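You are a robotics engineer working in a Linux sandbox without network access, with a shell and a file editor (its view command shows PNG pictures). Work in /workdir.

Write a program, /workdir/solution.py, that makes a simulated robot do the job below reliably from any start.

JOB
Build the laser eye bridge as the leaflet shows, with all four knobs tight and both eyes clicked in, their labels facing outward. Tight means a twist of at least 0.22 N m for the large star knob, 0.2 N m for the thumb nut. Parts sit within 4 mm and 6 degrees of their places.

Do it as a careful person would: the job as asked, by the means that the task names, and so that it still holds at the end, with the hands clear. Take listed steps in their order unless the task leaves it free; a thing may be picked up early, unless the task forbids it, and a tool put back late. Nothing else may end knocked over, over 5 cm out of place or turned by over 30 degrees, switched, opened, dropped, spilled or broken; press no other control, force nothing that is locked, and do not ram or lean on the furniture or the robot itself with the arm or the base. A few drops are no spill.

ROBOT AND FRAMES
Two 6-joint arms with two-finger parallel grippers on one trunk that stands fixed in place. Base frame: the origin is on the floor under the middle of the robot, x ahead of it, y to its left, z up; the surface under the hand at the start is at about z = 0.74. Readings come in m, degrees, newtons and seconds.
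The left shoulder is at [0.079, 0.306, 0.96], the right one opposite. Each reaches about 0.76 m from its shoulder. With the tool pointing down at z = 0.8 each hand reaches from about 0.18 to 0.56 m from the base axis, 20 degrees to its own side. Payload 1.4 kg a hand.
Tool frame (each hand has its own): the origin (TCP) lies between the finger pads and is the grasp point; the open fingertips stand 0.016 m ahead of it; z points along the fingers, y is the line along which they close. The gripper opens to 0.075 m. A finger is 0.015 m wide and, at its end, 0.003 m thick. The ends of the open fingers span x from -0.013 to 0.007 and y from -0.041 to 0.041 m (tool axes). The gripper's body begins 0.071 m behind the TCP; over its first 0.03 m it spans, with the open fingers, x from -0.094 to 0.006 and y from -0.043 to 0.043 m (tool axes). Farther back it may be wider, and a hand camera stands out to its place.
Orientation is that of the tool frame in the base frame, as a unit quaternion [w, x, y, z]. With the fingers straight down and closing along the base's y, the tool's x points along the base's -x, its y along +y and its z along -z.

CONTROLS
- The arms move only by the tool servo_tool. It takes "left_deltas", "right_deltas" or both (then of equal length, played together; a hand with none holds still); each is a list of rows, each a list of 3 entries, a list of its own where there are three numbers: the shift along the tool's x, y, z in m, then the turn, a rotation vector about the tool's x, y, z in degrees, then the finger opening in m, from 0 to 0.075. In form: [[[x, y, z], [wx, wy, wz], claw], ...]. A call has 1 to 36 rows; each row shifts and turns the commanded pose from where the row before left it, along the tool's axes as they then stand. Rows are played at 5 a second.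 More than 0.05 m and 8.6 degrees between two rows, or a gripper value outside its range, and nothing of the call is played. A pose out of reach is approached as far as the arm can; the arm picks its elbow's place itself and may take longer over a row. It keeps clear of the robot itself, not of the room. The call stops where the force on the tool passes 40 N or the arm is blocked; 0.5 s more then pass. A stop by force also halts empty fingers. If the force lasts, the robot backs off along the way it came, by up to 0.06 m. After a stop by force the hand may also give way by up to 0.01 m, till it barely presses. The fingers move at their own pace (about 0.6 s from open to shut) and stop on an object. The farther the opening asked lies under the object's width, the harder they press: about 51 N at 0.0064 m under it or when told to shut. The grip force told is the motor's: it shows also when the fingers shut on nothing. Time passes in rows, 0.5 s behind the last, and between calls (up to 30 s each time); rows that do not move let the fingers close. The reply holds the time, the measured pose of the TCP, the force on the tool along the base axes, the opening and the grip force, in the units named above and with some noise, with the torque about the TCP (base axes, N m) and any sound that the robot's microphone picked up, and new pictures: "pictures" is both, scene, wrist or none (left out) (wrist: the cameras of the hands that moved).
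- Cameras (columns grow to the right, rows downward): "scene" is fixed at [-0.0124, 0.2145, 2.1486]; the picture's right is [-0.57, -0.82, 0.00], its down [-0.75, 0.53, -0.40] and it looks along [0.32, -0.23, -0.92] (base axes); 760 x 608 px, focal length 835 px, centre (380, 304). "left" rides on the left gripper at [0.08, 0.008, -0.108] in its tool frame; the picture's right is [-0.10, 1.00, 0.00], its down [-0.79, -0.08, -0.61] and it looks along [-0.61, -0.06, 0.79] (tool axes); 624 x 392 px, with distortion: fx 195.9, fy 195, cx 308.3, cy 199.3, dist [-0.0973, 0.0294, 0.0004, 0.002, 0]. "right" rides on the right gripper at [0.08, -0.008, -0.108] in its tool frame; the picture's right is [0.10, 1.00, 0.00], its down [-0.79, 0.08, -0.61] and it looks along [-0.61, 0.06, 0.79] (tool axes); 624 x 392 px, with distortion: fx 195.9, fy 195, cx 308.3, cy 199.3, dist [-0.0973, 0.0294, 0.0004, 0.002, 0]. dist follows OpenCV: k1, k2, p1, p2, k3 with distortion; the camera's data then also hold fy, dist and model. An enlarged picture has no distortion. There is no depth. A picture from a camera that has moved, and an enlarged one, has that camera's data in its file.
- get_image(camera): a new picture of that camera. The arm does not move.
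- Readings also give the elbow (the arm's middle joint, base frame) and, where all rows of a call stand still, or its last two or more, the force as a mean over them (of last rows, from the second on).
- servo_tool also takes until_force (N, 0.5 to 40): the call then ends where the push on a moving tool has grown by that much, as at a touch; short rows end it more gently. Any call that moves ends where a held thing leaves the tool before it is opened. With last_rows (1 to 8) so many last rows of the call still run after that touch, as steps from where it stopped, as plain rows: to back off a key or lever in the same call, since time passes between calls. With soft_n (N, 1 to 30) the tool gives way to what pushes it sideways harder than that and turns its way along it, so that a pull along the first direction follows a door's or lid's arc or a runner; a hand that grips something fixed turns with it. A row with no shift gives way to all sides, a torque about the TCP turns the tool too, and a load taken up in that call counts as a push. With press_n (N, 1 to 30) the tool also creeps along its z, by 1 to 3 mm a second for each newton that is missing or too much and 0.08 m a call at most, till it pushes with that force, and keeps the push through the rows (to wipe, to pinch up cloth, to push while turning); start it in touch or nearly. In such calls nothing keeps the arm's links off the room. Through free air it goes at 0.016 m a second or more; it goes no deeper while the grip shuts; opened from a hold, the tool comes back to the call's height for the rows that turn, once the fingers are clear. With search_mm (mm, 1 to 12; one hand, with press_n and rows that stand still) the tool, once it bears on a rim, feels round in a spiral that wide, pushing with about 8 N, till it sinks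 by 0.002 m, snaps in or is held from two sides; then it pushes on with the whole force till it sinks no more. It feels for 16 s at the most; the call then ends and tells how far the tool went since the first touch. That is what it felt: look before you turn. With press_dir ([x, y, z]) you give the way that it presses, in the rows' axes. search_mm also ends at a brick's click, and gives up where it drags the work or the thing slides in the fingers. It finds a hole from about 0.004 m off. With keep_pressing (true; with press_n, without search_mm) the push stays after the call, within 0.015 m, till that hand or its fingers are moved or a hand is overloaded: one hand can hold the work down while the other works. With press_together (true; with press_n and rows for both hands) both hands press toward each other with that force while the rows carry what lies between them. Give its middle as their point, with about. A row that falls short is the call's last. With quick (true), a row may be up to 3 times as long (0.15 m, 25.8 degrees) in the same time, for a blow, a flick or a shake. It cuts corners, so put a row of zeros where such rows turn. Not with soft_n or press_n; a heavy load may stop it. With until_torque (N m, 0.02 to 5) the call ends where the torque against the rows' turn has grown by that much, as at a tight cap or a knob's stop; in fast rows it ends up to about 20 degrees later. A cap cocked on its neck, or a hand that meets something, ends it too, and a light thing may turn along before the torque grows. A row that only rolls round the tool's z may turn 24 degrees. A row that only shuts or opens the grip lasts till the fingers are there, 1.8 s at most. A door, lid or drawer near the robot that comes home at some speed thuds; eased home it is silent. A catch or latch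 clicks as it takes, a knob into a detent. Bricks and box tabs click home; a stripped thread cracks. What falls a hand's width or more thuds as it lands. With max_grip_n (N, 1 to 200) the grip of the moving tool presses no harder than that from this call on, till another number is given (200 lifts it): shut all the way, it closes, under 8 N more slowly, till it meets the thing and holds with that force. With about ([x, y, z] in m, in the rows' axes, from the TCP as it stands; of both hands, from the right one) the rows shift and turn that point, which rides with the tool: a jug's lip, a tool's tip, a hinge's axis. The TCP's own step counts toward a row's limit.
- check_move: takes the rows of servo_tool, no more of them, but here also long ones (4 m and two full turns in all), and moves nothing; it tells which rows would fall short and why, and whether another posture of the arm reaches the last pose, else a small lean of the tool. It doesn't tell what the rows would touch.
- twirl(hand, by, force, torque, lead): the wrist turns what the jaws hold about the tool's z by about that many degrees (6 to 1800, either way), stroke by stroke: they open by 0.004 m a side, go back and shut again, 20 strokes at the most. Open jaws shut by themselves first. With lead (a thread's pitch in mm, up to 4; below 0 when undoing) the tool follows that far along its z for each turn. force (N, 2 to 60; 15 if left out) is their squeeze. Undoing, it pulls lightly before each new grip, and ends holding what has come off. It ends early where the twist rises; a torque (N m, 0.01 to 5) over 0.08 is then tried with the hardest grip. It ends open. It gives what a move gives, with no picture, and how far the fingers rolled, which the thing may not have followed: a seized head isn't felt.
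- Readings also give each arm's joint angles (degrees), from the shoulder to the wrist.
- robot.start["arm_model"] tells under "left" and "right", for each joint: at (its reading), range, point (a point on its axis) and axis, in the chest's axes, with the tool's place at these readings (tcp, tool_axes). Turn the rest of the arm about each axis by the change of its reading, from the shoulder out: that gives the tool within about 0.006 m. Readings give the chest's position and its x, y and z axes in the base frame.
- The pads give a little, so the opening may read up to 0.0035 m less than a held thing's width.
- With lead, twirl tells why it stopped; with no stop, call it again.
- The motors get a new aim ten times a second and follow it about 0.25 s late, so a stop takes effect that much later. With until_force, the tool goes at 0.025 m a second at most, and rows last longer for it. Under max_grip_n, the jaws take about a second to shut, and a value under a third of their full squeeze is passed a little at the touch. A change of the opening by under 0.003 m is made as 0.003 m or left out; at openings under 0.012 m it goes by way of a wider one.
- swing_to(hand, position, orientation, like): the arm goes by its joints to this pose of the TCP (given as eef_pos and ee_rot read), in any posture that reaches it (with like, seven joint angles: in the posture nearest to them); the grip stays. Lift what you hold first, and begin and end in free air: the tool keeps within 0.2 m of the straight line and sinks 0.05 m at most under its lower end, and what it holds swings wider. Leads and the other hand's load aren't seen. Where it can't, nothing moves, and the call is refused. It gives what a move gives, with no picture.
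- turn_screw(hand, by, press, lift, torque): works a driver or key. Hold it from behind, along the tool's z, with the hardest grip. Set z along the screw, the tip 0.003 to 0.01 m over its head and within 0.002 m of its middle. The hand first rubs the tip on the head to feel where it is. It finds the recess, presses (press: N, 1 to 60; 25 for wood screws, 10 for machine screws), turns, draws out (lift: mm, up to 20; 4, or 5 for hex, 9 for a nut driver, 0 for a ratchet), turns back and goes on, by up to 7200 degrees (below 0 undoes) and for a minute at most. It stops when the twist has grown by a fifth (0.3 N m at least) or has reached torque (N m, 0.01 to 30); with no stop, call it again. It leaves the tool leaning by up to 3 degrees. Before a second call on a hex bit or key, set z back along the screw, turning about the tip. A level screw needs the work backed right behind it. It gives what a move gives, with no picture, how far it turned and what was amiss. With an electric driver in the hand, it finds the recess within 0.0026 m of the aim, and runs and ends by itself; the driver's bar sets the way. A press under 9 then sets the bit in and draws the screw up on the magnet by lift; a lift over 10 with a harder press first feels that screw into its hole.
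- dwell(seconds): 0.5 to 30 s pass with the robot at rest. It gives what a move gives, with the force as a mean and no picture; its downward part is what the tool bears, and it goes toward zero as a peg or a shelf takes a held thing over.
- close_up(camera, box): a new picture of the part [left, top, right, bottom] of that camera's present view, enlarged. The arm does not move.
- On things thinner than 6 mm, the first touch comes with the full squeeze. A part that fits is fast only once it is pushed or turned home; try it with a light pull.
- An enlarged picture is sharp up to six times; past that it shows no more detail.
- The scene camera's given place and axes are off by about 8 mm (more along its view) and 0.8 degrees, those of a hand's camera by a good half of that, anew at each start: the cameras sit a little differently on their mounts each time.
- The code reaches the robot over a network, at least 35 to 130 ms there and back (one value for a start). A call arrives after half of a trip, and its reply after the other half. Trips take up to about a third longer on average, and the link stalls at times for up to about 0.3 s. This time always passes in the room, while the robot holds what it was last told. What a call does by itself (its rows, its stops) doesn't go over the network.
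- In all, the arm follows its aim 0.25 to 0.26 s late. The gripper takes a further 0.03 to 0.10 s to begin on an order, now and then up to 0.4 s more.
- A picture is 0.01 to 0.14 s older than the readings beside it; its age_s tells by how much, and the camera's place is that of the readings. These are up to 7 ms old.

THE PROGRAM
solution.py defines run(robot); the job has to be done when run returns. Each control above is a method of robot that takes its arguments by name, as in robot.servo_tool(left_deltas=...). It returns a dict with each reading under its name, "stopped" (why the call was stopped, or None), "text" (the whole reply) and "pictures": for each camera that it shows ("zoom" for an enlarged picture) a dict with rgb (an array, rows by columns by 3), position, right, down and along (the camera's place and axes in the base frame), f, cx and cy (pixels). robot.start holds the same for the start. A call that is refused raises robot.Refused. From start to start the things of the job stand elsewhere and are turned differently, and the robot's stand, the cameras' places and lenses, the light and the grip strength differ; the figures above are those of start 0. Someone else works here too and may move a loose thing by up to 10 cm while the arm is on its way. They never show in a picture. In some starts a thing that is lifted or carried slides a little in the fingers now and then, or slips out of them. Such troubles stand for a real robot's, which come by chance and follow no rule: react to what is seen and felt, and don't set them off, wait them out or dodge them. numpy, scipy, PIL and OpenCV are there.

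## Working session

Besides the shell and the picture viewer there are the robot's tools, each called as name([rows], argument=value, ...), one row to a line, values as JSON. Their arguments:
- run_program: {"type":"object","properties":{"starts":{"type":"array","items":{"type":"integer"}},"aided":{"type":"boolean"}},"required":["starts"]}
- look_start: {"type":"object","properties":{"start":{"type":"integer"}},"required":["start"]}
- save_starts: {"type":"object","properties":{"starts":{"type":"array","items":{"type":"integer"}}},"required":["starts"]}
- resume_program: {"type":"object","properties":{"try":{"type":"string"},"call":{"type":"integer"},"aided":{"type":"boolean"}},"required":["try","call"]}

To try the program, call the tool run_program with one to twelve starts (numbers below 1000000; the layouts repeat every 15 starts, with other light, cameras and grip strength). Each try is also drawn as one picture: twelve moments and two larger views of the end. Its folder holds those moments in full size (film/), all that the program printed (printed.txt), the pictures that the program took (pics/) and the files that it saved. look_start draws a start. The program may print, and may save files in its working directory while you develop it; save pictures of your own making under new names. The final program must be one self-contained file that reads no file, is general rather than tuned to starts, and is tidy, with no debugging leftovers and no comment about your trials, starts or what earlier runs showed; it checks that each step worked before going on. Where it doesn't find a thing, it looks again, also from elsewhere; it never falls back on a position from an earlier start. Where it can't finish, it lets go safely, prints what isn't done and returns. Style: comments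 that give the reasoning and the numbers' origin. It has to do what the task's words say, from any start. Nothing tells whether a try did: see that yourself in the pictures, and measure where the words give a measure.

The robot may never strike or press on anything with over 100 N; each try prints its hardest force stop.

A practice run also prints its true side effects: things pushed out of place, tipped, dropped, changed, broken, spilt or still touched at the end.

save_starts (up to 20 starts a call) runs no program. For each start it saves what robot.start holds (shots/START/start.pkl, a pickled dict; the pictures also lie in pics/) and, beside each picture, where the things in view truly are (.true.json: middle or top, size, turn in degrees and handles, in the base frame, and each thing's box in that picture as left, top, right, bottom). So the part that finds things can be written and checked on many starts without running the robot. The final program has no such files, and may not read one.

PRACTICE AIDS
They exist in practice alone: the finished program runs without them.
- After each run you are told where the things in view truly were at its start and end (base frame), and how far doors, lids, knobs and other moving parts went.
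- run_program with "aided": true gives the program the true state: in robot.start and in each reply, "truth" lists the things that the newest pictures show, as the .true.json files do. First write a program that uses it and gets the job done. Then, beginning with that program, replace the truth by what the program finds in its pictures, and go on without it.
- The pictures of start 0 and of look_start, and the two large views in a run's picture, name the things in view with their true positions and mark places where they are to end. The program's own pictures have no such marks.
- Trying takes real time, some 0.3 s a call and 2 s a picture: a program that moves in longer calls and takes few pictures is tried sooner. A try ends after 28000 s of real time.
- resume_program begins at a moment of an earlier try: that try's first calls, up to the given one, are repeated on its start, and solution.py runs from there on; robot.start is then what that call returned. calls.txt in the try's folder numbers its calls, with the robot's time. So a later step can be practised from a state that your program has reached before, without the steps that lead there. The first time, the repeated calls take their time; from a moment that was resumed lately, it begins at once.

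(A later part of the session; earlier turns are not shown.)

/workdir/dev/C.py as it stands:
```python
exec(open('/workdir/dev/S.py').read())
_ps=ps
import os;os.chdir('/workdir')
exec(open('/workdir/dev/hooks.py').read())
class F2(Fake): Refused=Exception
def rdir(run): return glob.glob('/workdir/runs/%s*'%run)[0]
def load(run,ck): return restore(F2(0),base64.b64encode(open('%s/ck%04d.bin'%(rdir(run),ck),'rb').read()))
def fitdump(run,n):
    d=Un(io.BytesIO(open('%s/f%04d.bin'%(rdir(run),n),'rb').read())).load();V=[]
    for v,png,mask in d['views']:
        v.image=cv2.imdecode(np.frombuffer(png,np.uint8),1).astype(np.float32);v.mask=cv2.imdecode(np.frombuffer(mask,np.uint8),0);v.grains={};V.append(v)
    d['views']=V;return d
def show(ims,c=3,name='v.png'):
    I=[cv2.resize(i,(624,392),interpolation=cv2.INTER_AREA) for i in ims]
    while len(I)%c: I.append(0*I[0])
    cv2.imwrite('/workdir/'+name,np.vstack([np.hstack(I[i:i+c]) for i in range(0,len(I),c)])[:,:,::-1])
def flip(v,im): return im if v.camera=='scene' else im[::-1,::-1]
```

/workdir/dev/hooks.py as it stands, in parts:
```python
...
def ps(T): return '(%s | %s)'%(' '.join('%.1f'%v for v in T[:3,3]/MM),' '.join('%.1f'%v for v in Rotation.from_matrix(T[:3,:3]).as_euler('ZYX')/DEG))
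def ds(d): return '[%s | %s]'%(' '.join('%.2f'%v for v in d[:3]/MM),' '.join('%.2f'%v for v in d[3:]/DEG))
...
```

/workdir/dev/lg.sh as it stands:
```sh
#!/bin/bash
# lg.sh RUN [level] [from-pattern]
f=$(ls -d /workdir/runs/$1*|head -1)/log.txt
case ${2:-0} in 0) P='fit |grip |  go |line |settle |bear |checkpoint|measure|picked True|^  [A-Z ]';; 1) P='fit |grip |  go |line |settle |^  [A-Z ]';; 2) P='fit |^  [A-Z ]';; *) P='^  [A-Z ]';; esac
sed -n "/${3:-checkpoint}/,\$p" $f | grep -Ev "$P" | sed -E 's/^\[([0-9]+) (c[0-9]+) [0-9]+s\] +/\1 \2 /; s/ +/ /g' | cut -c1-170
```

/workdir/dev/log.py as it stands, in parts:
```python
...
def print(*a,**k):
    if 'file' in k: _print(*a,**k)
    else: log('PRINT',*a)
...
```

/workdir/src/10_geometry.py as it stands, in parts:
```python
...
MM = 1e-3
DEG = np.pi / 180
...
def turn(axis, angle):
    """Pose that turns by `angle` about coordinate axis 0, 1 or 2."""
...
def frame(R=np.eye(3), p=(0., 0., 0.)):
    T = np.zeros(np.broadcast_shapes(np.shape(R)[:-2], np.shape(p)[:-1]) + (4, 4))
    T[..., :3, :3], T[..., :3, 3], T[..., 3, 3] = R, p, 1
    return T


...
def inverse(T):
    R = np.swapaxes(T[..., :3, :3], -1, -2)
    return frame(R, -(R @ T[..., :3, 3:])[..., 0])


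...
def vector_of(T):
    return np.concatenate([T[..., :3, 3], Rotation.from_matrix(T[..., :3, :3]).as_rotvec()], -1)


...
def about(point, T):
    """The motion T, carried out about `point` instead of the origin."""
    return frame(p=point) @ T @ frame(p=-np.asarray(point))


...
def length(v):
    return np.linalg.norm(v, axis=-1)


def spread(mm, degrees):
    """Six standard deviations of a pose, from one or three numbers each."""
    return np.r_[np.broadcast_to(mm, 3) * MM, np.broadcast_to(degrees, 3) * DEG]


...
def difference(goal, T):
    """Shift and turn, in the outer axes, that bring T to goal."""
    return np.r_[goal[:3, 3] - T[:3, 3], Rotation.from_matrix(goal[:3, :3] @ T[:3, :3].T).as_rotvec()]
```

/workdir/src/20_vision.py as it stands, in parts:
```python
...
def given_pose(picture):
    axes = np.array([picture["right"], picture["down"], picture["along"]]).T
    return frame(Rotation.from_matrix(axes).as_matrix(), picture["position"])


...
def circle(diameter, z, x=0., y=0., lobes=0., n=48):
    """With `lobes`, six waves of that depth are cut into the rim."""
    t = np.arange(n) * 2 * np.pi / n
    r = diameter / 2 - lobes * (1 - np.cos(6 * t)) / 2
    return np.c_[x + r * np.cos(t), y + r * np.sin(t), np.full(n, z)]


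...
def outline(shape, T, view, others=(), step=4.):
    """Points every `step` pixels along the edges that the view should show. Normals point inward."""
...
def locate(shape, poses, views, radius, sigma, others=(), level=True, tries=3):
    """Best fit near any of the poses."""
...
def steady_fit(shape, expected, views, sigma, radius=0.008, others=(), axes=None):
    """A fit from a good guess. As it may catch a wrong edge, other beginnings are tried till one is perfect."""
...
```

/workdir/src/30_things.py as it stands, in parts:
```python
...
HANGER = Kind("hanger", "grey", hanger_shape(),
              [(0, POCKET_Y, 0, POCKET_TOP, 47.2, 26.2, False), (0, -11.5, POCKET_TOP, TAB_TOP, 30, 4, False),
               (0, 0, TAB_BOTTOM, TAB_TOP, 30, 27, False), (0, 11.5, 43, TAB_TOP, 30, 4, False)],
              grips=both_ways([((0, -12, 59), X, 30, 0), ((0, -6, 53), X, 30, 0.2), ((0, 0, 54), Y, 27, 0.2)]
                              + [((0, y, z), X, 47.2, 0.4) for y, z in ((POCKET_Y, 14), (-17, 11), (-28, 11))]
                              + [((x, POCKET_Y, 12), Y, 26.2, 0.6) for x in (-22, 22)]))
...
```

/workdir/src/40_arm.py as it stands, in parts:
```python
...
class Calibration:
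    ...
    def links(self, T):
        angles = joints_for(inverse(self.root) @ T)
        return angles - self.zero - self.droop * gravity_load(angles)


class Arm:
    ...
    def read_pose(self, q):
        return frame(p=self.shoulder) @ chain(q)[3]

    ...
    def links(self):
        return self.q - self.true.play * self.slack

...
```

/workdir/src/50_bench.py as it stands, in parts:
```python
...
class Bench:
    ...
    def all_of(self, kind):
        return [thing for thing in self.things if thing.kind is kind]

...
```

```bash
cd /workdir; sed -n '57,64p' runs/029_start2/calls.txt | cut -c1-150; dev/lg.sh 029 0 'checkpoint 846' | cut -c1-150 | head -70; grep -E "c4(7[3-9]|8[0-4]) " runs/029_start2/log.txt | cut -c1-150
```

```text
57 113.8 s close_up
58 115.4 s close_up
59 115.5 s close_up
60 116.0 s close_up
61 116.6 s close_up
62 117.4 s close_up
63 118.5 s close_up
64 118.8 s close_up
1429 c846 PICK hanger [290.84 0.19 759.66] left cost 3.3 tilt 45 open 65 pinch [ -0. -22.5 14. ]
1531 c932 feel True [-0.54 -0.87 -0.09 | -1.80 0.21 0.37] TRUE sensor hanger [0.492, 0.039, 0.888] yaw -90.0 tilt 2
1559 c959 feel True [-1.17 1.53 -0.94 | 1.34 0.41 -1.07] TRUE sensor hanger [0.492, 0.04, 0.887] yaw -92.0 tilt 2
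1582 c981 feel True [0.50 1.64 -0.82 | 0.34 -0.71 0.34] TRUE sensor hanger [0.493, 0.041, 0.886] yaw -90.0 tilt 0
1599 c996 feel True [0.38 2.84 -0.88 | 0.97 0.06 0.53] TRUE sensor hanger [0.493, 0.041, 0.885] yaw -90.0 tilt 1
1667 c1069 feel True [-0.64 -0.61 0.36 | -0.89 0.25 -0.35] TRUE sensor hanger [0.494, 0.043, 0.888] yaw -92.0 tilt 2
1669 c1072 PRINT the hanger does not go into its seat; trying again.
1673 c1074 PUT hanger (281.8 324.7 731.7 | -120.0 0.0 -62.2)
1679 c1076 PRINT the left hand was stopped on its way: it fell short of its aim; trying again.
1682 c1078 PUT hanger (281.8 324.7 731.7 | -120.0 0.0 -62.2)
1695 c1089 put True [1.87 -0.71 1.23 | -0.02 0.22 -0.02]
1695 c1089 PICK hanger [291.96 319.3 757.9 ] left cost 1.6 tilt 22 open 65 pinch [ 0. -28. 11.]
1740 c1131 feel True [-1.21 -1.64 -0.09 | 0.06 -0.23 -0.29] TRUE sensor hanger [0.497, 0.041, 0.883] yaw -91.0 tilt 2
1759 c1150 feel True [-1.39 -2.27 0.46 | -0.08 -0.14 0.17] TRUE sensor hanger [0.497, 0.041, 0.883] yaw -89.0 tilt 2
1784 c1176 feel True [-1.82 3.85 -1.09 | 1.43 -0.01 0.27] TRUE sensor hanger [0.496, 0.046, 0.882] yaw -88.0 tilt 3
1823 c1218 feel False [-4.08 1.62 -13.06 | 0.74 1.96 -0.34] TRUE sensor hanger [0.496, 0.046, 0.87] yaw -89.0 tilt 1
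1841 c1236 feel True [-0.82 0.07 0.13 | -0.03 -0.12 0.16] TRUE sensor hanger [0.497, 0.043, 0.883] yaw -89.0 tilt 2
1843 c1239 PRINT the hanger does not go into its seat; trying again.
1865 c1264 gauge hanger 0.3 [1.41 -1.07 0.93 | 0.12 -0.33 -1.26]
1869 c1265 PICK thumb nut [558.13 234.62 756.13] left cost 2.4 tilt 45 open 42 pinch [ 0. -0. 21.]
1908 c1293 feel False [-1.05 0.04 -0.42 | -0.38 0.40 0.03] TRUE thumb nut [0.506, -0.045, 0.92] yaw 69.0 tilt 0
1929 c1312 feel False [-1.79 -0.14 -0.44 | 0.10 0.12 0.50] TRUE thumb nut [0.506, -0.046, 0.92] yaw 71.0 tilt 0
1956 c1337 feel True [-3.08 2.58 -0.32 | 0.38 0.45 0.14] TRUE thumb nut [0.506, -0.045, 0.92] yaw 70.0 tilt 0
1965 c1346 PRINT the seat of the thumb nut cannot be made out; trying again.
1969 c1348 PICK thumb nut [500.32 -41.52 921.31] right cost 1.0 tilt 35 open 42 pinch [ 0. 0. 21.]
2007 c1376 PRINT the seat of the thumb nut cannot be made out; trying again.
2013 c1381 PRINT the seat of the thumb nut cannot be made out; trying again.
2020 c1386 PRINT the seat of the thumb nut cannot be made out; trying again.
2026 c1391 PRINT the seat of the thumb nut cannot be made out; trying again.
2032 c1396 PRINT the seat of the thumb nut cannot be made out; trying again.
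2038 c1401 PRINT the seat of the thumb nut cannot be made out; trying again.
2044 c1406 PRINT the seat of the thumb nut cannot be made out; trying again.
2050 c1411 PRINT the seat of the thumb nut cannot be made out; trying again.
Traceback (most recent call last):
<run_path>.Mishap: the seat of the thumb nut cannot be made out

During handling of the above exception, another exception occurred:

Traceback (most recent call last):
<run_path>.GiveUp: the thumb nut cannot be put in its place
[758 c473 532s] STOPPED servo_tool stopped in row 10 (right hand): the torque grew by the amount asked; the commanded pose is now the measured one
[758 c473 532s]    bear 0.0 err [-0.12 -6.34 -0.43 | -0.09 0.09 58.52] F [0.4, 1.7, -0.1] tw -0.12 w 35.7 stopped in row 10 (right hand): the torque g
[759 c474 534s]    grip 0.0 -> 35.7 57.2 moved [0.11 -0.41 -0.08 | -0.04 -0.00 -0.06]
[760 c475 536s]    bear 0.0 err [-0.76 1.06 0.15 | -0.09 -0.14 1.65] F [-0.2, -1.6, 1.5] tw 0.24 w 35.7 
[761 c476 538s]    bear 0.0 err [-1.28 0.71 0.18 | -0.12 -0.32 2.01] F [-2.2, -3.3, -0.2] tw 0.28 w 35.7 
[762 c477 539s]    bear 0.0 err [-0.54 0.76 0.06 | -0.06 0.02 1.88] F [-3.0, -4.0, -0.2] tw 0.33 w 35.7 
[764 c478 541s]    bear 0.0 err [-0.82 0.61 0.22 | -0.03 -0.13 2.54] F [0.5, -1.9, 0.7] tw 0.37 w 35.7 
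[765 c479 543s]    bear 0.0 err [-0.71 0.86 0.22 | -0.07 -0.02 2.48] F [-0.5, -3.6, 0.0] tw 0.47 w 35.7 
[766 c480 545s]    bear 0.0 err [-0.51 0.73 0.13 | -0.04 0.02 2.98] F [-2.6, -4.7, -0.4] tw 0.55 w 35.4 
[768 c482 548s]    grip 47.2 -> 47.4 0.1 moved [-0.84 -0.49 -1.38 | -0.11 0.18 0.01]
[768 c484 549s]     fit seat q 0.70 n 444 [1.13 0.71 -0.71 | -0.00 0.00 0.03] pic 426
[768 c484 549s]     fit seat q 0.00 n 0 [0.00 0.00 0.00 | 0.00 0.00 0.00] pic 428
[768 c484 549s]     fit star knob q 0.52 n 208 [-0.45 -0.22 0.61 | -0.89 0.24 8.71] pic 430
[768 c484 550s]     fit star knob q 0.48 n 162 [-0.48 -0.98 -3.95 | -0.60 -0.33 7.26] pic 432
[768 c484 550s]     fit star knob q 0.53 n 191 [-0.35 -0.89 -8.36 | -0.59 0.33 8.76] pic 434
[768 c484 550s]   gauge star knob None [0.90 0.19 0.66 | -0.62 -0.66 87.95]
```

```bash
cd /workdir; cat dev/sh.py; grep -E "fit (hanger|seat)|measure|settle" runs/029_start2/log.txt | grep -E "c(8[5-9][0-9]|9[0-3][0-9]) " | sed -E 's/^\[[0-9]+ (c[0-9]+) [0-9]+s\] +/\1 /' | cut -c1-140 | head -48; grep -E "fit hanger" runs/029_start2/log.txt | grep -E "c(79[0-9]|80[0-3]) " | sed -E 's/^\[[0-9]+ (c[0-9]+) [0-9]+s\] +/\1 /'
```

```text
# usage: sh.py run n1 n2 ... -> /workdir/v.png sheet of d-pictures
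import sys,cv2,numpy as np,glob
r=glob.glob('/workdir/runs/%s*'%sys.argv[1])[0];I=[]
for a in sys.argv[2:]:
    ns=range(int(a.split('-')[0]),int(a.split('-')[1])+1) if '-' in a else [int(a)]
    for n in ns:
        im=cv2.imread('%s/d%04d.jpg'%(r,n))
        if im is not None: I.append(cv2.resize(im,(624,392),interpolation=cv2.INTER_AREA))
c=2 if len(I)<=4 else 3
while len(I)%c: I.append(0*I[0])
cv2.imwrite('/workdir/v.png',np.vstack([np.hstack(I[i:i+c]) for i in range(0,len(I),c)]))
c850 fit hanger q 0.95 n 448 [-0.84 -2.09 0.84 | -0.33 0.01 -0.07] pic 585
c852 fit hanger q 0.90 n 397 [0.09 0.12 0.07 | 0.01 0.00 0.06] pic 586
c854 settle [1.56 0.49 2.03 | -0.05 -0.22 0.51] -> [-0.59 0.44 0.64 | 0.81 -0.29 0.36] True 1
c855 fit hanger q 0.90 n 397 [0.15 -0.25 0.21 | 0.20 -0.08 -0.03] pic 587
c858 fit hanger q 0.82 n 292 [0.09 1.20 -0.24 | 0.26 0.04 0.00] pic 588
c861 fit hanger q 0.87 n 439 [-1.30 0.11 0.14 | 0.17 0.23 -0.46] pic 589
c861 fit seat q 0.56 n 77 [0.07 -0.06 0.71 | -0.00 0.00 -0.01] pic 591
c861 measure: part-home [-19.02 -0.24 8.00 | 1.69 3.75 -1.98] depth 12.5 seat-nominal [0.07 -0.06 0.71 | -0.00 0.00 -0.01]
c872 settle [17.23 -0.46 10.75 | -2.27 -3.92 1.16] -> [-4.60 -2.51 -4.61 | 1.34 2.61 0.94] False 10
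c874 fit hanger q 0.48 n 300 [-1.14 0.57 1.08 | -0.59 0.65 0.42] pic 593
c875 fit hanger q 0.66 n 696 [-10.49 0.49 -0.42 | -0.35 3.23 1.29] pic 595
c875 fit hanger q 0.00 n 0 [0.00 -0.00 0.00 | -0.00 -0.00 0.00] pic 598
c875 fit hanger q 0.84 n 739 [-0.72 0.10 -0.85 | -0.37 1.00 0.26] pic 601
c875 fit hanger q 0.63 n 590 [-2.45 -0.65 0.12 | 0.38 -1.55 -2.14] pic 604
c875 fit hanger q 0.82 n 741 [-0.90 0.06 -4.22 | -0.29 6.98 0.06] pic 607
c875 fit hanger q 0.48 n 487 [-11.56 0.44 -4.67 | -0.43 8.02 0.65] pic 610
c875 fit hanger q 0.62 n 591 [-3.03 -0.90 -0.35 | 0.38 -1.54 -2.12] pic 613
c875 fit seat q 0.54 n 90 [0.86 -0.96 1.27 | 0.01 0.00 -0.05] pic 616
c875 measure: part-home [-13.14 3.72 24.31 | -1.99 -25.98 -0.18] depth 12.5 seat-nominal [0.86 -0.97 1.27 | 0.01 0.00 -0.05]
c886 settle [-0.49 -1.07 -11.72 | -0.14 0.77 -0.28] -> [-0.07 1.86 -1.71 | -0.85 -1.35 -0.31] False 10
c888 fit hanger q 0.82 n 491 [-0.97 -0.19 0.28 | -0.09 0.07 -0.19] pic 618
c888 fit seat q 0.67 n 163 [2.63 -1.09 1.11 | -0.01 -0.00 0.12] pic 620
c888 measure: part-home [-0.72 -1.95 19.10 | 0.52 1.00 -0.05] depth 12.5 seat-nominal [2.63 -1.08 1.11 | -0.01 -0.00 0.12]
c898 settle [2.52 1.71 -2.59 | -0.76 -1.38 0.04] -> [1.73 1.61 -0.90 | -1.06 -1.56 -0.30] False 10
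c900 fit hanger q 0.81 n 487 [-0.08 -0.02 0.02 | -0.02 0.02 -0.11] pic 622
c900 fit seat q 0.64 n 162 [2.11 -1.24 1.33 | -0.01 -0.00 -0.01] pic 624
c900 measure: part-home [0.64 -1.64 17.24 | 0.75 1.19 0.29] depth 12.5 seat-nominal [2.11 -1.23 1.33 | -0.01 -0.00 -0.01]
c910 settle [1.16 1.40 -0.74 | -1.00 -1.57 -0.29] -> [1.20 1.29 -0.62 | -1.19 -1.43 -0.55] False 10
c912 fit hanger q 0.80 n 480 [0.08 0.00 -0.02 | 0.01 0.01 -0.01] pic 626
c912 fit seat q 0.61 n 158 [2.16 -0.68 1.55 | 0.00 -0.00 -0.16] pic 628
c912 measure: part-home [0.81 -1.85 17.07 | 0.92 1.04 0.67] depth 12.5 seat-nominal [2.16 -0.68 1.55 | 0.00 -0.00 -0.16]
c922 settle [0.98 1.61 -0.57 | -1.16 -1.43 -0.67] -> [0.97 1.61 -0.19 | -1.20 -1.63 -0.71] False 10
c925 fit hanger q 0.84 n 495 [0.97 0.21 -0.18 | 0.13 -0.09 0.38] pic 630
c925 fit seat q 0.63 n 150 [2.11 -0.35 -0.19 | 0.02 -0.00 -0.44] pic 632
c925 measure: part-home [1.82 -2.02 16.79 | 1.25 1.37 1.33] depth 12.5 seat-nominal [2.11 -0.37 -0.19 | 0.02 -0.00 -0.44]
c934 fit hanger q 0.89 n 530 [0.00 -0.06 -0.18 | -0.09 0.36 -0.13] pic 634
c934 fit seat q 0.66 n 161 [2.09 -0.28 0.82 | 0.01 -0.00 -0.38] pic 636
c934 measure: part-home [1.84 -1.18 15.59 | -0.64 1.96 1.48] depth 12.5 seat-nominal [2.09 -0.30 0.82 | 0.01 -0.00 -0.38]
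c937 fit hanger q 0.85 n 484 [0.01 0.02 0.00 | 0.04 -0.00 0.03] pic 638
c937 fit seat q 0.53 n 138 [1.20 -0.38 1.97 | 0.01 -0.00 -0.24] pic 640
c937 measure: part-home [3.72 -0.11 15.26 | 0.12 1.90 1.34] depth 12.5 seat-nominal [1.20 -0.39 1.97 | 0.01 -0.00 -0.24]
c791 fit hanger q 0.18 n 100 [9.53 -0.64 0.70 | -0.13 0.70 -0.05] pic 570
c797 fit hanger q 0.26 n 137 [7.10 -3.17 0.48 | 0.36 0.16 0.08] pic 571
c799 fit hanger q 0.54 n 350 [-9.94 3.20 -2.06 | 0.09 0.14 0.15] pic 572
c801 fit hanger q 0.80 n 446 [-2.83 1.90 -2.99 | -0.25 -0.23 0.01] pic 573
c803 fit hanger q 0.18 n 96 [9.99 -2.58 1.81 | -0.01 0.23 -2.74] pic 574
```

```bash
cd /workdir; python dev/sh.py 029 589 626 632 570 572 573
```

```text
(no output)
```

View /workdir/v.png

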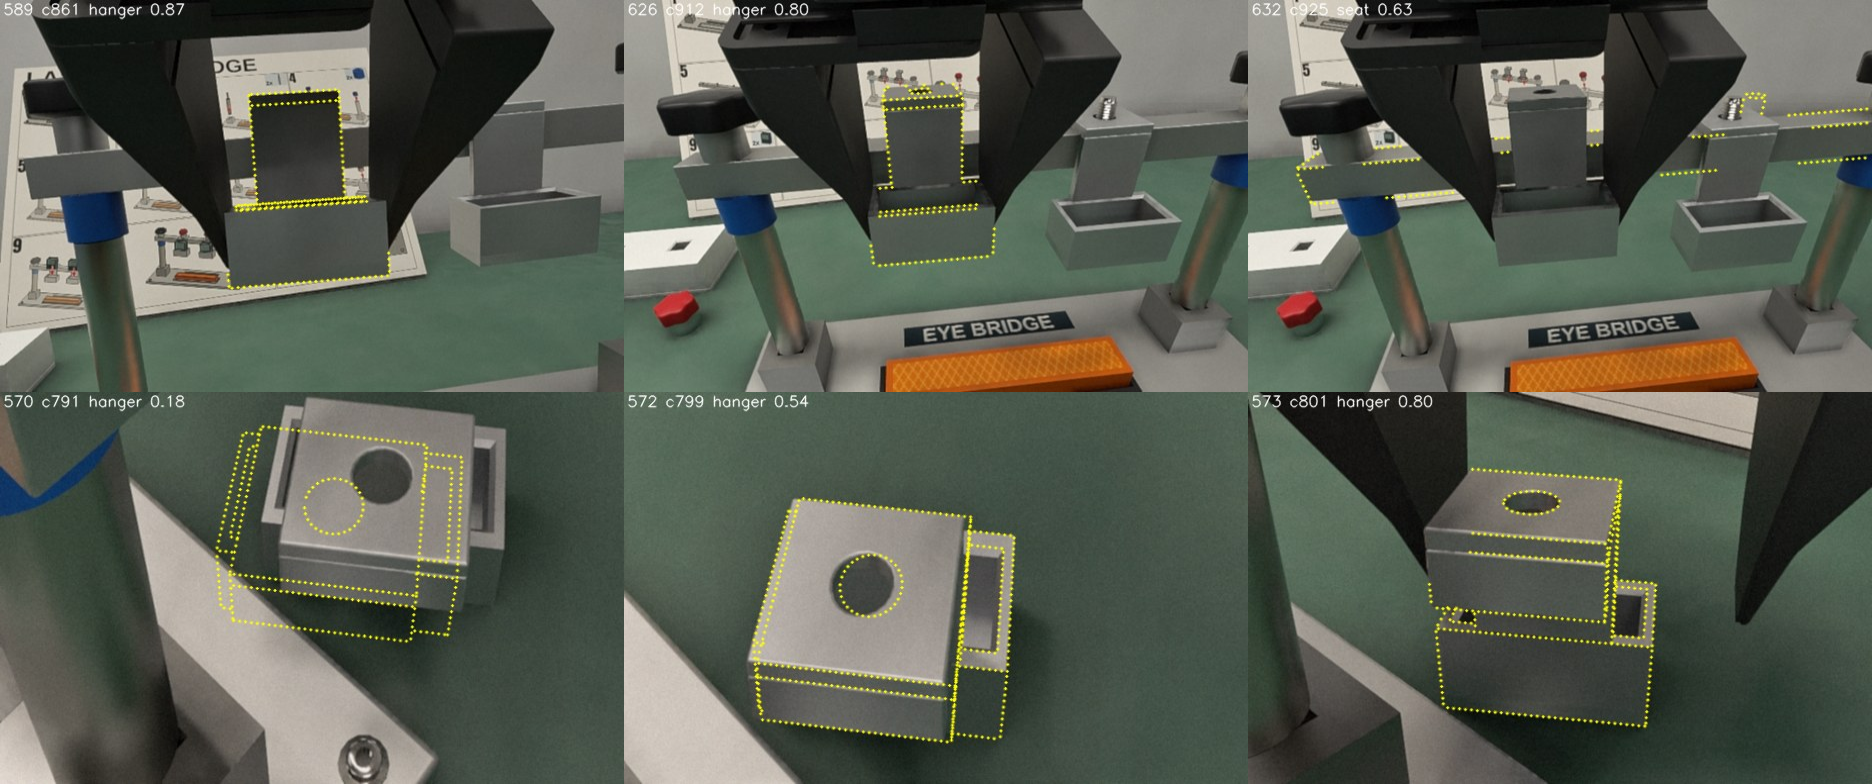

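```bash
cd /workdir; grep -E " go |line " runs/029_start2/log.txt | grep -E "c(78[6-9]|79[0-9]|80[0-3]|85[6-9]|86[0-9]|87[0-9]|66[0-4]) " | sed -E 's/^\[[0-9]+ (c[0-9]+) [0-9]+s\] +/\1 /; s/ +/ /g' | cut -c1-170; sed -n '/^JOINT_LOW/,/^def room/p' src/10_geometry.py | head -20; sed -n '/^def room/,$p' src/10_geometry.py | head -12; awk '$1>=394 && $1<=400' runs/029_start2/calls.txt
```

```text
c661 go right [ 40. 23. 106. 8. 26. 30.] err [-0.16 -1.59 2.8 -3.41 -0.21 0.45] 6s
c664 line err [2.55 0.25 2.19 | -0.40 -0.32 0.37] F [-3.1, -1.0, -0.4] sag [-0.36 0.6 -1.63 0.78 0.85 1.05]
c788 line err [-15.79 -2.87 -17.67 | -2.85 3.78 0.91] F [-0.2, -0.1, -2.3] sag [-0.98 1.08 -2.4 0.06 1.74 0.77]
c790 go right [ 19. 63. 29. 68. -5. -14.] err [-0.26 -0.27 0.59 -0.74 1.03 -0.28] 5s
c792 go right [-52. 5. 97. 69. -1. -7.] err [ 0.08 2.66 -5.4 0.36 1.46 -0.14] 6s
c796 go right [ 19. 63. 29. 68. -5. -14.] err [-0.6 -1.45 4.48 -1.26 0.26 -0.24] 18s
c798 go right [ 17. 50. 54. 47. -10. -15.] err [-0.07 -0.49 -0.95 1.17 0.31 0.21] 3s
c800 line err [-3.30 5.35 -3.28 | 0.41 0.07 0.34] F [1.9, 0.9, 5.0] sag [-0.43 0.13 -0.4 -0.45 0.62 1.15]
c802 go right [ 19. 64. 29. 67. -5. -14.] err [ 0.2 -0.09 0.64 -0.78 0.79 -0.08] 4s
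c857 line err [-1.16 1.31 0.12 | 0.39 0.16 0.27] F [-0.3, -0.1, -3.0] sag [ 0.17 -0.09 0.12 0.48 0.46 0.87]
c859 go left [-39. 27. 103. 11. -27. -28.] err [-0.26 0.68 0.03 2.84 1.58 0.37] 5s
c862 line err [19.74 -2.49 8.81 | -2.27 -3.92 1.16] F [-10.2, 0.9, 2.3] sag [ 1.04 -0.16 -0.12 -5.89 -1.22 0.79]
c876 line err [-0.97 -1.04 -11.40 | -0.14 0.77 -0.28] F [-12.3, 3.2, -1.4] sag [ 0.84 -1.59 -1.15 -7.68 -2.11 1.11]
JOINT_LOW = np.array([-110, -60, 12 + ELBOW_STRAIGHT / DEG, -84, -84, -114]) * DEG
JOINT_HIGH = np.array([110, 114, 138, 84, 84, 114]) * DEG


def chain(q):
    """Elbow, forearm's end, wrist frame and tool frame, seen from the shoulder."""
    a, b, c = q[..., 1], q[..., 1] + q[..., 2], q[..., 1] + q[..., 2] + q[..., 3]
    out = np.stack([np.cos(q[..., 0]), np.sin(q[..., 0]), 0 * a], -1)

    def step(r, z):
        return out * r[..., None] + UP * z[..., None]

    elbow = step(SHOULDER_OUT + UPPER_ARM * np.sin(a), UPPER_ARM * np.cos(a))
    end = elbow + step(FOREARM * np.sin(b) - ELBOW_OUT * np.cos(b), FOREARM * np.cos(b) + ELBOW_OUT * np.sin(b))
    wrist = frame(p=end + step(WRIST * np.sin(c), WRIST * np.cos(c))) @ turn(2, q[..., 0]) @ turn(1, c)
    return elbow, end, wrist, wrist @ turn(0, q[..., 4]) @ turn(2, q[..., 5]) @ frame(p=WRIST_TO_TCP)


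def joints_for(T):
    """Inverse of `chain`, elbow up. Out of reach, the elbow comes out straight."""
def room(q):
    """How far the tightest joint is from its limit; negative beyond it."""
    return np.minimum(q - JOINT_LOW, JOINT_HIGH - q).min(-1)


def gravity_load(q):
    """Rough share of the arm's weight that bends each joint, about 1 at full stretch."""
    a, b, c = q[..., 1], q[..., 1] + q[..., 2], q[..., 1] + q[..., 2] + q[..., 3]
    hand = np.sin(c) * np.cos(q[..., 4])
    elbow = 0.12 * hand + 0.5 * np.sin(b - ELBOW_STRAIGHT)
    return np.stack([0 * a, elbow + 0.8 * np.sin(a), elbow, hand, np.sin(q[..., 4]) * np.cos(c), 0 * a], -1)

394 531.6 s servo_tool
395 532.8 s servo_tool
396 537.1 s servo_tool
397 538.1 s servo_tool
398 546.3 s servo_tool
399 547.2 s servo_tool
400 548.4 s servo_tool
```

```bash
cd /workdir; cat > dev/t21.py <<'E'
exec(open('/workdir/dev/C.py').read())
job=load('029',788);b=job.bench;ims=[]
for n in (570,571,572):
    d=fitdump('029',n);v=d['views'][0];print(n,ps(v.T),ps(d['T']))
    im=v.image.clip(0,255).astype(np.uint8).copy()
    for th in b.things:
        if length(th.middle-d['T'][:3,3])<0.3:
            for p in outline(th.kind.shape,th.T,v,(),6).pixels: cv2.circle(im,tuple(np.round(p*16).astype(int).tolist()),16,(255,255,0),-1,cv2.LINE_AA,4)
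    ims.append(flip(v,im))
print([ps(t.T) for t in b.all_of(HANGER)], b.arms[1].true.zero/DEG)
show(ims)
E
python dev/t21.py
```

```text
570 (483.6 -196.9 965.8 | 128.3 2.6 126.4) (551.0 -133.0 738.2 | 123.2 -0.1 -0.3)
571 (477.8 -200.2 963.0 | 128.1 1.2 128.3) (550.5 -132.6 739.5 | 123.1 -0.1 -0.2)
572 (484.7 -208.5 958.3 | 128.4 1.5 116.2) (565.1 -137.0 744.2 | 123.8 -1.3 -0.4)
['(551.0 -133.0 738.2 | 123.2 -0.1 -0.3)', '(500.5 -41.5 840.5 | -90.1 0.0 0.0)'] [ 0.36  0.67 -0.11  4.67  0.5   1.18]
```

View /workdir/v.png

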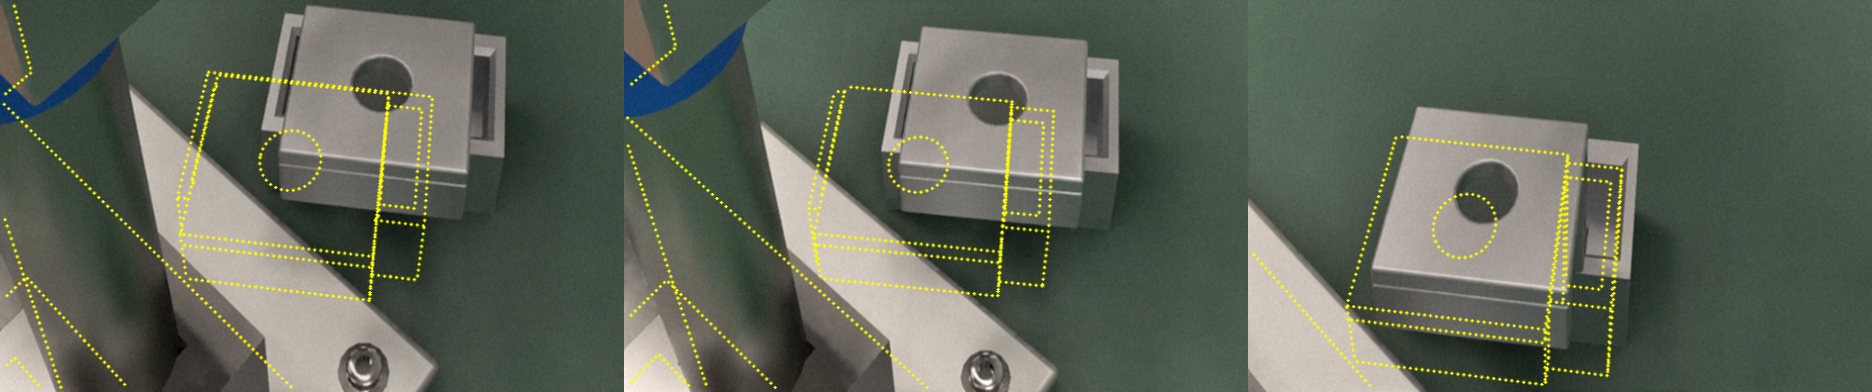

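```bash
cd /workdir; cat > dev/t21.py <<'E'
exec(open('/workdir/dev/C.py').read())
job=load('029',788);b=job.bench;arm=b.arms[1];c=arm.true
print('zero',c.zero/DEG,'play',c.play/DEG,'droop',c.droop/DEG,'root',ds(vector_of(frame(p=-arm.shoulder)@c.root)),'mount',ds(vector_of(inverse(arm.camera)@c.mount)))
H=load('029',788).bench.all_of(HANGER)[0].T
for n in range(570,582):
    try: d=fitdump('029',n)
    except Exception: continue
    v=d['views'][0]
    f=locate(HANGER.shape,about(d['T'][:3,3],turn(2,np.arange(-3,4)*3*DEG))@d['T'],[v],0.03,spread(20,6),())
    f=steady_fit(HANGER.shape,f.T,[v],spread(20,6))
    l0=c.links(v.T@inverse(c.mount));l1=c.links(H@inverse(f.T)@v.T@inverse(c.mount))
    print(n,'q %.2f'%f.quality,(l0/DEG).round(),ds(difference(f.T,H)),(l1-l0)/DEG)
E
python dev/t21.py; sed -n '/^class Calibrator/,$p' src/57_calibrate.py | head -75
```

```text
zero [ 0.36  0.67 -0.11  4.67  0.5   1.18] play [0.15 0.04 0.01 0.01 0.04 0.04] droop [-0.    0.2  -0.04  0.48  0.13 -0.  ] root [13.51 1.62 -5.30 | -0.83 -1.01 0.00] mount [-5.11 -0.64 -6.42 | -0.46 -0.08 -0.17]
570 q 0.94 [ 19.  63.  30.  67.  -4. -14.] [17.07 -6.06 7.21 | -0.39 -0.68 -0.51] [ 0.93 -6.46 13.92 -6.99 -0.48  0.56]
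571 q 0.93 [ 18.  62.  33.  67.  -5. -14.] [15.18 -5.84 6.32 | -0.56 -0.45 -0.54] [ 0.79 -5.83 12.48 -6.45 -0.62  0.39]
572 q 0.79 [ 17.  50.  53.  48.  -9. -15.] [4.28 -0.99 3.93 | -0.13 0.02 -0.02] [ 0.19 -1.39  3.4  -2.1  -0.04  0.2 ]
573 q 0.81 [ 18.  54.  72.  25.  -7. -14.] [1.43 0.93 1.01 | -0.36 -0.19 -0.06] [-0.22 -0.2   0.65 -0.37 -0.48 -0.09]
574 q 0.92 [ 19.  63.  30.  66.  -4. -14.] [17.27 -5.77 7.59 | -0.45 -0.71 -0.62] [ 0.89 -6.53 14.16 -7.15 -0.59  0.43]
575 q 0.84 [ 18.  63.  30.  68.  -5. -14.] [16.90 -6.36 7.60 | -0.79 -0.35 -0.78] [ 0.81 -7.52 16.07 -8.5  -0.84  0.23]
576 q 0.87 [ 19.  63.  31.  68.  -5. -14.] [16.01 -6.13 7.65 | -0.79 -0.11 -0.79] [ 0.81 -7.63 16.24 -8.79 -0.76  0.21]
577 q 0.87 [ 19.  63.  31.  68.  -5. -14.] [16.75 -5.98 7.55 | -0.59 -0.46 -0.78] [ 0.86 -6.94 14.93 -7.78 -0.68  0.24]
578 q 0.81 [ 17.  50.  54.  47.  -9. -15.] [4.12 -1.10 3.86 | -0.21 0.26 -0.17] [ 0.19 -1.76  4.09 -2.65 -0.11  0.08]
579 q 0.90 [ 18.  54.  45.  56.  -7. -15.] [9.23 -2.87 5.05 | -0.25 -0.24 -0.33] [ 0.46 -2.77  6.2  -3.32 -0.26  0.22]
580 q 0.86 [ 18.  59.  62.  34.  -6. -14.] [3.71 -0.78 2.06 | -0.14 -0.09 -0.31] [ 0.16 -0.65  1.76 -1.06 -0.2  -0.09]
581 q 0.85 [ 19.  59.  65.  32.  -6. -14.] [2.34 0.82 2.73 | -0.07 -0.16 -0.18] [-0.04 -0.23  1.1  -0.73 -0.19 -0.17]
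class Calibrator:
    def __init__(self, bench):
        self.bench, self.base = bench, bench.all_of(BASE)[0]
        self.first_guess, self.fingers, self.sightings = self.base.T, [], []

    def run(self):
        bench = self.bench
        for arm in bench.arms:
            for opening in (0.025, OPEN):
                arm.grip(opening)
                self.see_fingers(arm)
            self.solve()
            pending = []
            for links in self.stops(arm, 14):
                bench.go(arm, links)
                points = place(self.base.T, BASE.balls[::20])
                pending.append((arm.links, bench.look(arm, points, 0.015 if self.count(arm) else 0.05)))
                while pending and self.see_base(arm, *pending[-1]):
                    pending.pop()
                if self.count(arm) >= 9:
                    break
            if self.count(arm) < 5:
                raise GiveUp("the %s hand cannot make out the base" % arm.name)
            bench.park(arm)
        self.register_scene()

    def count(self, arm):
        return sum(sighting.arm is arm for sighting in self.sightings)

    def see_fingers(self, arm):
        tool = arm.tool
        view = self.bench.look(arm, place(tool, rectangle(0.03, arm.width, -0.005)), 0.025)
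        view.T, view.mask[:] = arm.true.mount, 0
        shape = Shape()
        for side, finger in FINGERS.items():
            shape.add(finger, shift(y=side * arm.width / 2))
        guesses = [frame(p=far * view.T[:3, 2]) for far in np.arange(-12, 13, 3) * MM]
        found = locate(shape, guesses, [view], 0.016, spread(8, 0.5), level=False)
        if found.quality > FOUND:
            self.fingers.append(Sighting(arm, None, inverse(view.T) @ found.T,
                                         weights_of(found.covariance, spread(0.15, 0.15))))
            self.solve()

    def stops(self, arm, count):
        """Postures, as unlike each other as can be, from which the hand sees the base."""
        chance, base, n = self.bench.chance, self.base.T, 4000
        tips = base[:3, 3] + chance.uniform([-0.3, -0.3, 0.19], [0.05, 0.3, 0.3], (n, 3))
        heading = np.arctan2(*(base[:3, 3] - tips)[:, 1::-1].T)
        heading, tilt, lean = (np.c_[heading, np.zeros((n, 2))]
                               + chance.uniform([-50, -25, -25], [50, 50, 25], (n, 3)) * DEG).T
        tools = frame(p=tips) @ pointing(heading, tilt) @ turn(0, lean)
        links = arm.true.links(tools)
        good = (room(links) > 6 * DEG) & (np.abs(links[:, 5]) < 85 * DEG) & (links[:, 1] > -15 * DEG)
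        good[good] = arm.sees(tools[good], place(base, BASE.balls[::20]), OPEN).mean(1) > 0.8
        good[good] = self.bench.obstacles(arm=arm).gap(*arm.balls(links[good], OPEN)) > 0.028
        links = links[good]
        chosen = [links[length(links - links.mean(0)).argmin()]]
        while len(chosen) < count:
            chosen.append(links[length(links[:, None] - chosen).min(1).argmax()])
        first, rest = chosen[:1], chosen[1:9]
        while rest:                         # the first nine in a short tour
            first.append(rest.pop(np.argmin(length(np.array(rest) - first[-1]))))
        return first + chosen[9:]

    def see_base(self, arm, links, view):
        view.T = arm.true.tool(links) @ arm.true.mount
        middle, sigma = self.base.T[:3, 3], spread(30, 5)
        found = steady_fit(BASE.shape, self.base.T, [view], sigma)
        if found.quality < 0.85:
            sight = unit(middle - view.T[:3, 3])
            guesses = [frame(p=far * sight) @ about(middle, turn(2, heading)) @ self.base.T
                       for far in (-0.02, -0.01, 0, 0.01, 0.02) for heading in np.arange(-6, 7, 1.5) * DEG]
            found = max([found] + [steady_fit(BASE.shape, T, [view], sigma)
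                                   for T in seek(BASE.shape, guesses, view, 0.06, level=False, step=3)[:5]],
                        key=lambda each: each.quality)
```

```bash
cd /workdir; ls runs/029_start2/pics | head -3; ls runs/029_start2/pics | wc -l; cat > dev/t21.py <<'E'
exec(open('/workdir/dev/C.py').read())
import json
job=load('029',788);b=job.bench;arm=b.arms[1];c=arm.true
J=[(f,json.load(open(f))) for f in sorted(glob.glob(rdir('029')+'/pics/*zoom*.json')) if 'true' not in f]
print(len(J),J[0][1].keys())
for n in (570,572,573):
    v=fitdump('029',n)['views'][0]
    f,j=min(J,key=lambda j:abs(j[1]['cx']-v.cx)+abs(j[1]['cy']-v.cy)) if hasattr(v,'cx') else (None,None)
    print(n,f,j and {k:j[k] for k in j if k not in('right','down')},{k:x for k,x in v.__dict__.items() if np.size(x)<6})
    l=c.links(v.T@inverse(c.mount));print(ps(arm.read_pose(l)@arm.camera),ps(v.T))
E
python dev/t21.py 2>&1 | cut -c1-420
```

```text
1001_zoom.json
1001_zoom.png
1002_zoom.json
568
263 dict_keys(['position', 'right', 'down', 'along', 'f', 'cx', 'cy', 'age_s'])
570 None None {'camera': 'right', 'size': array([624, 388]), 'focal': array([1074.5, 1074.5]), 'centre': array([233.5, 729.3]), 'dist': None, 'grains': {}}
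(486.2 -191.1 961.8 | 129.0 3.0 121.8) (483.6 -196.9 965.8 | 128.3 2.6 126.4)
572 None None {'camera': 'right', 'size': array([624, 388]), 'focal': array([1004.2, 1004.2]), 'centre': array([268.3, 803.1]), 'dist': None, 'grains': {}}
(488.8 -202.3 957.4 | 129.3 2.2 111.5) (484.7 -208.5 958.3 | 128.4 1.5 116.2)
573 None None {'camera': 'right', 'size': array([624, 388]), 'focal': array([647.6, 647.6]), 'centre': array([255.1, 245.3]), 'dist': None, 'grains': {}}
(480.0 -198.1 843.6 | 128.5 3.5 112.2) (476.6 -206.6 844.7 | 127.8 2.8 116.8)
```

```bash
cd /workdir; cat > dev/t21.py <<'E'
exec(open('/workdir/dev/C.py').read())
job=load('029',788);b=job.bench;ims=[]
H=b.all_of(HANGER)[0].T
for n in (570,579):
    d=fitdump('029',n);v=d['views'][0]
    f=locate(HANGER.shape,about(d['T'][:3,3],turn(2,np.arange(-3,4)*3*DEG))@d['T'],[v],0.03,spread(20,6),())
    f=steady_fit(HANGER.shape,f.T,[v],spread(20,6));print(ds(difference(f.T,H)),np.sqrt(np.diag(f.covariance))/[MM,MM,MM,DEG,DEG,DEG])
    im=v.image.clip(0,255).astype(np.uint8).copy()
    for th in b.things:
        if length(th.middle-d['T'][:3,3])<0.3:
            for p in outline(th.kind.shape,f.T@inverse(H)@th.T,v,(),6).pixels: cv2.circle(im,tuple(np.round(p*16).astype(int).tolist()),16,(255,255,0),-1,cv2.LINE_AA,4)
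    ims.append(flip(v,im))
import json
print([json.load(open(f))['age_s'] for f in sorted(glob.glob(rdir('029')+'/pics/79?_zoom.json'))])
show(ims,2)
E
python dev/t21.py; grep -A12 "def steady_fit" src/20_vision.py
```

```text
[17.07 -6.06 7.21 | -0.39 -0.68 -0.51] [0.21 0.16 0.3  0.13 0.13 0.14]
[9.23 -2.87 5.05 | -0.25 -0.24 -0.33] [0.19 0.15 0.27 0.12 0.13 0.13]
[0.044, 0.047]
def steady_fit(shape, expected, views, sigma, radius=0.008, others=(), axes=None):
    """A fit from a good guess. As it may catch a wrong edge, other beginnings are tried till one is perfect."""
    def beginnings():
        yield None, SHORT_REACH
        for view in views:
            for T in seek(shape, [expected], view, radius, others, level=False):
                yield T, SHORT_REACH
        yield None, LONG_REACH

    best = None
    for start, reach in beginnings():
        found = fit(shape, expected, views, sigma, reach, others, axes, start)
        if best is None or found.support * found.quality > best.support * best.quality:
```

View /workdir/v.png

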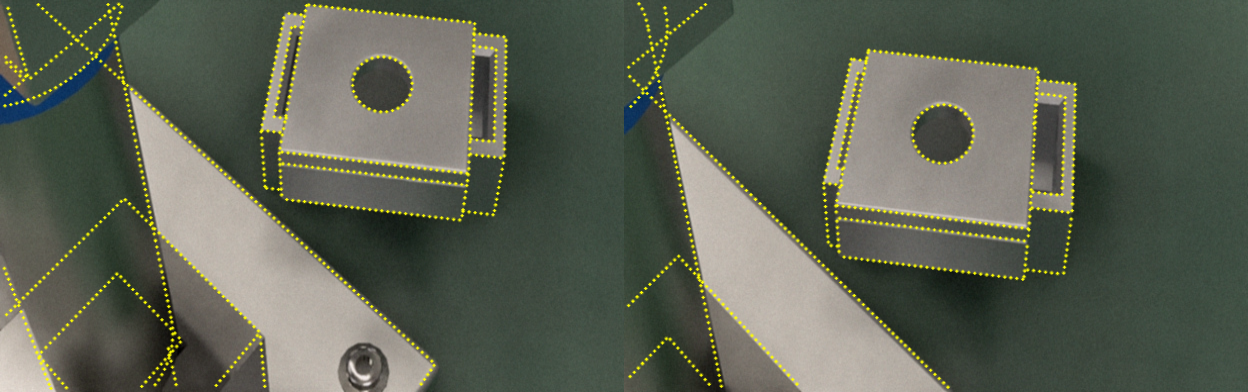

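```bash
cd /workdir; cat > dev/t21.py <<'E'
exec(open('/workdir/dev/C.py').read())
import json
job=load('029',788);b=job.bench;arm=b.arms[1];c=arm.true
J=[(f,json.load(open(f))) for f in sorted(glob.glob(rdir('029')+'/pics/*zoom*.json')) if 'true' not in f]
for n in (570,572,573,579):
    v=fitdump('029',n)['views'][0]
    f,j=min(J,key=lambda j:abs(j[1]['cx']-v.centre[0])+abs(j[1]['cy']-v.centre[1]))
    l=c.links(v.T@inverse(c.mount));print(n,f[-14:],j['cx'],j['cy'],ds(difference(given_pose(j),arm.read_pose(l)@arm.camera)),j['position'])
E
python dev/t21.py 2>&1 | cut -c1-420; sed -n '/^SHOULDER_OUT/,/^JOINT_LOW/p' src/10_geometry.py; sed -n '/def solve/,/def register/p' src/57_calibrate.py
```

```text
570 /854_zoom.json 234.0 729.8 [0.35 -1.13 -0.28 | 0.01 0.04 -0.10] [0.4865, -0.1922, 0.9615]
572 /862_zoom.json 268.8 803.6 [0.33 -1.12 0.20 | 0.03 -0.04 -0.10] [0.4891, -0.2034, 0.9576]
573 /864_zoom.json 255.6 245.8 [-0.43 1.11 -0.25 | -0.03 0.03 0.10] [0.4796, -0.197, 0.8434]
579 /888_zoom.json 269.5 787.2 [-0.34 1.09 -0.21 | -0.03 0.03 0.10] [0.4827, -0.192, 0.963]
SHOULDER_OUT, UPPER_ARM, FOREARM, ELBOW_OUT, WRIST = 0.02, 0.264, 0.245, 0.06, 0.074
WRIST_TO_TCP = np.array([0.044, 0., 0.1663])
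ELBOW_STRAIGHT = np.arctan2(ELBOW_OUT, FOREARM)
# Some degrees inside the true ranges, since the command has to lead the joint against friction.
# The elbow stays bent by 12 degrees, which costs 3 mm of reach and keeps it off its singularity;
# folded tighter than 138 degrees it can bring the hand against the shoulder.
JOINT_LOW = np.array([-110, -60, 12 + ELBOW_STRAIGHT / DEG, -84, -84, -114]) * DEG
    def solve(self):
        """The errors of both arms, and the place of the base, that best explain all that was seen."""
        arms, size = self.bench.arms, 6 * len(ERRORS)

        def base_pose(x):
            return (shift(*self.first_guess[:2, 3] + 0.015 * x[-3:-1], TABLE)
                    @ turn(2, np.arctan2(*self.first_guess[1::-1, 0]) + 1.5 * DEG * x[-1]))

        def misfits(x):
            rows, base = [x], base_pose(x)
            for arm, part in zip(arms, (x[:size], x[size:2 * size])):
                true = Calibration(arm.shoulder, arm.camera, part)
                rows += [each.weights @ difference(np.eye(4), true.mount @ each.seen)
                         for each in self.fingers if each.arm is arm]
                own = [each for each in self.sightings if each.arm is arm]
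                if own:
                    cameras = true.tool(np.array([each.links for each in own])) @ true.mount
                    rows += [each.weights @ difference(base, T @ each.seen) for each, T in zip(own, cameras)]
            return np.concatenate(rows)

        start = np.r_[arms[0].true.x, arms[1].true.x, 0, 0, 0]
        x = least_squares(misfits, start, loss="soft_l1", f_scale=2, ftol=1e-4).x
        arms[0].calibrate(x[:size])
        arms[1].calibrate(x[size:2 * size])
        self.base.T = base_pose(x)
        return misfits(x)

    def register_scene(self):
```

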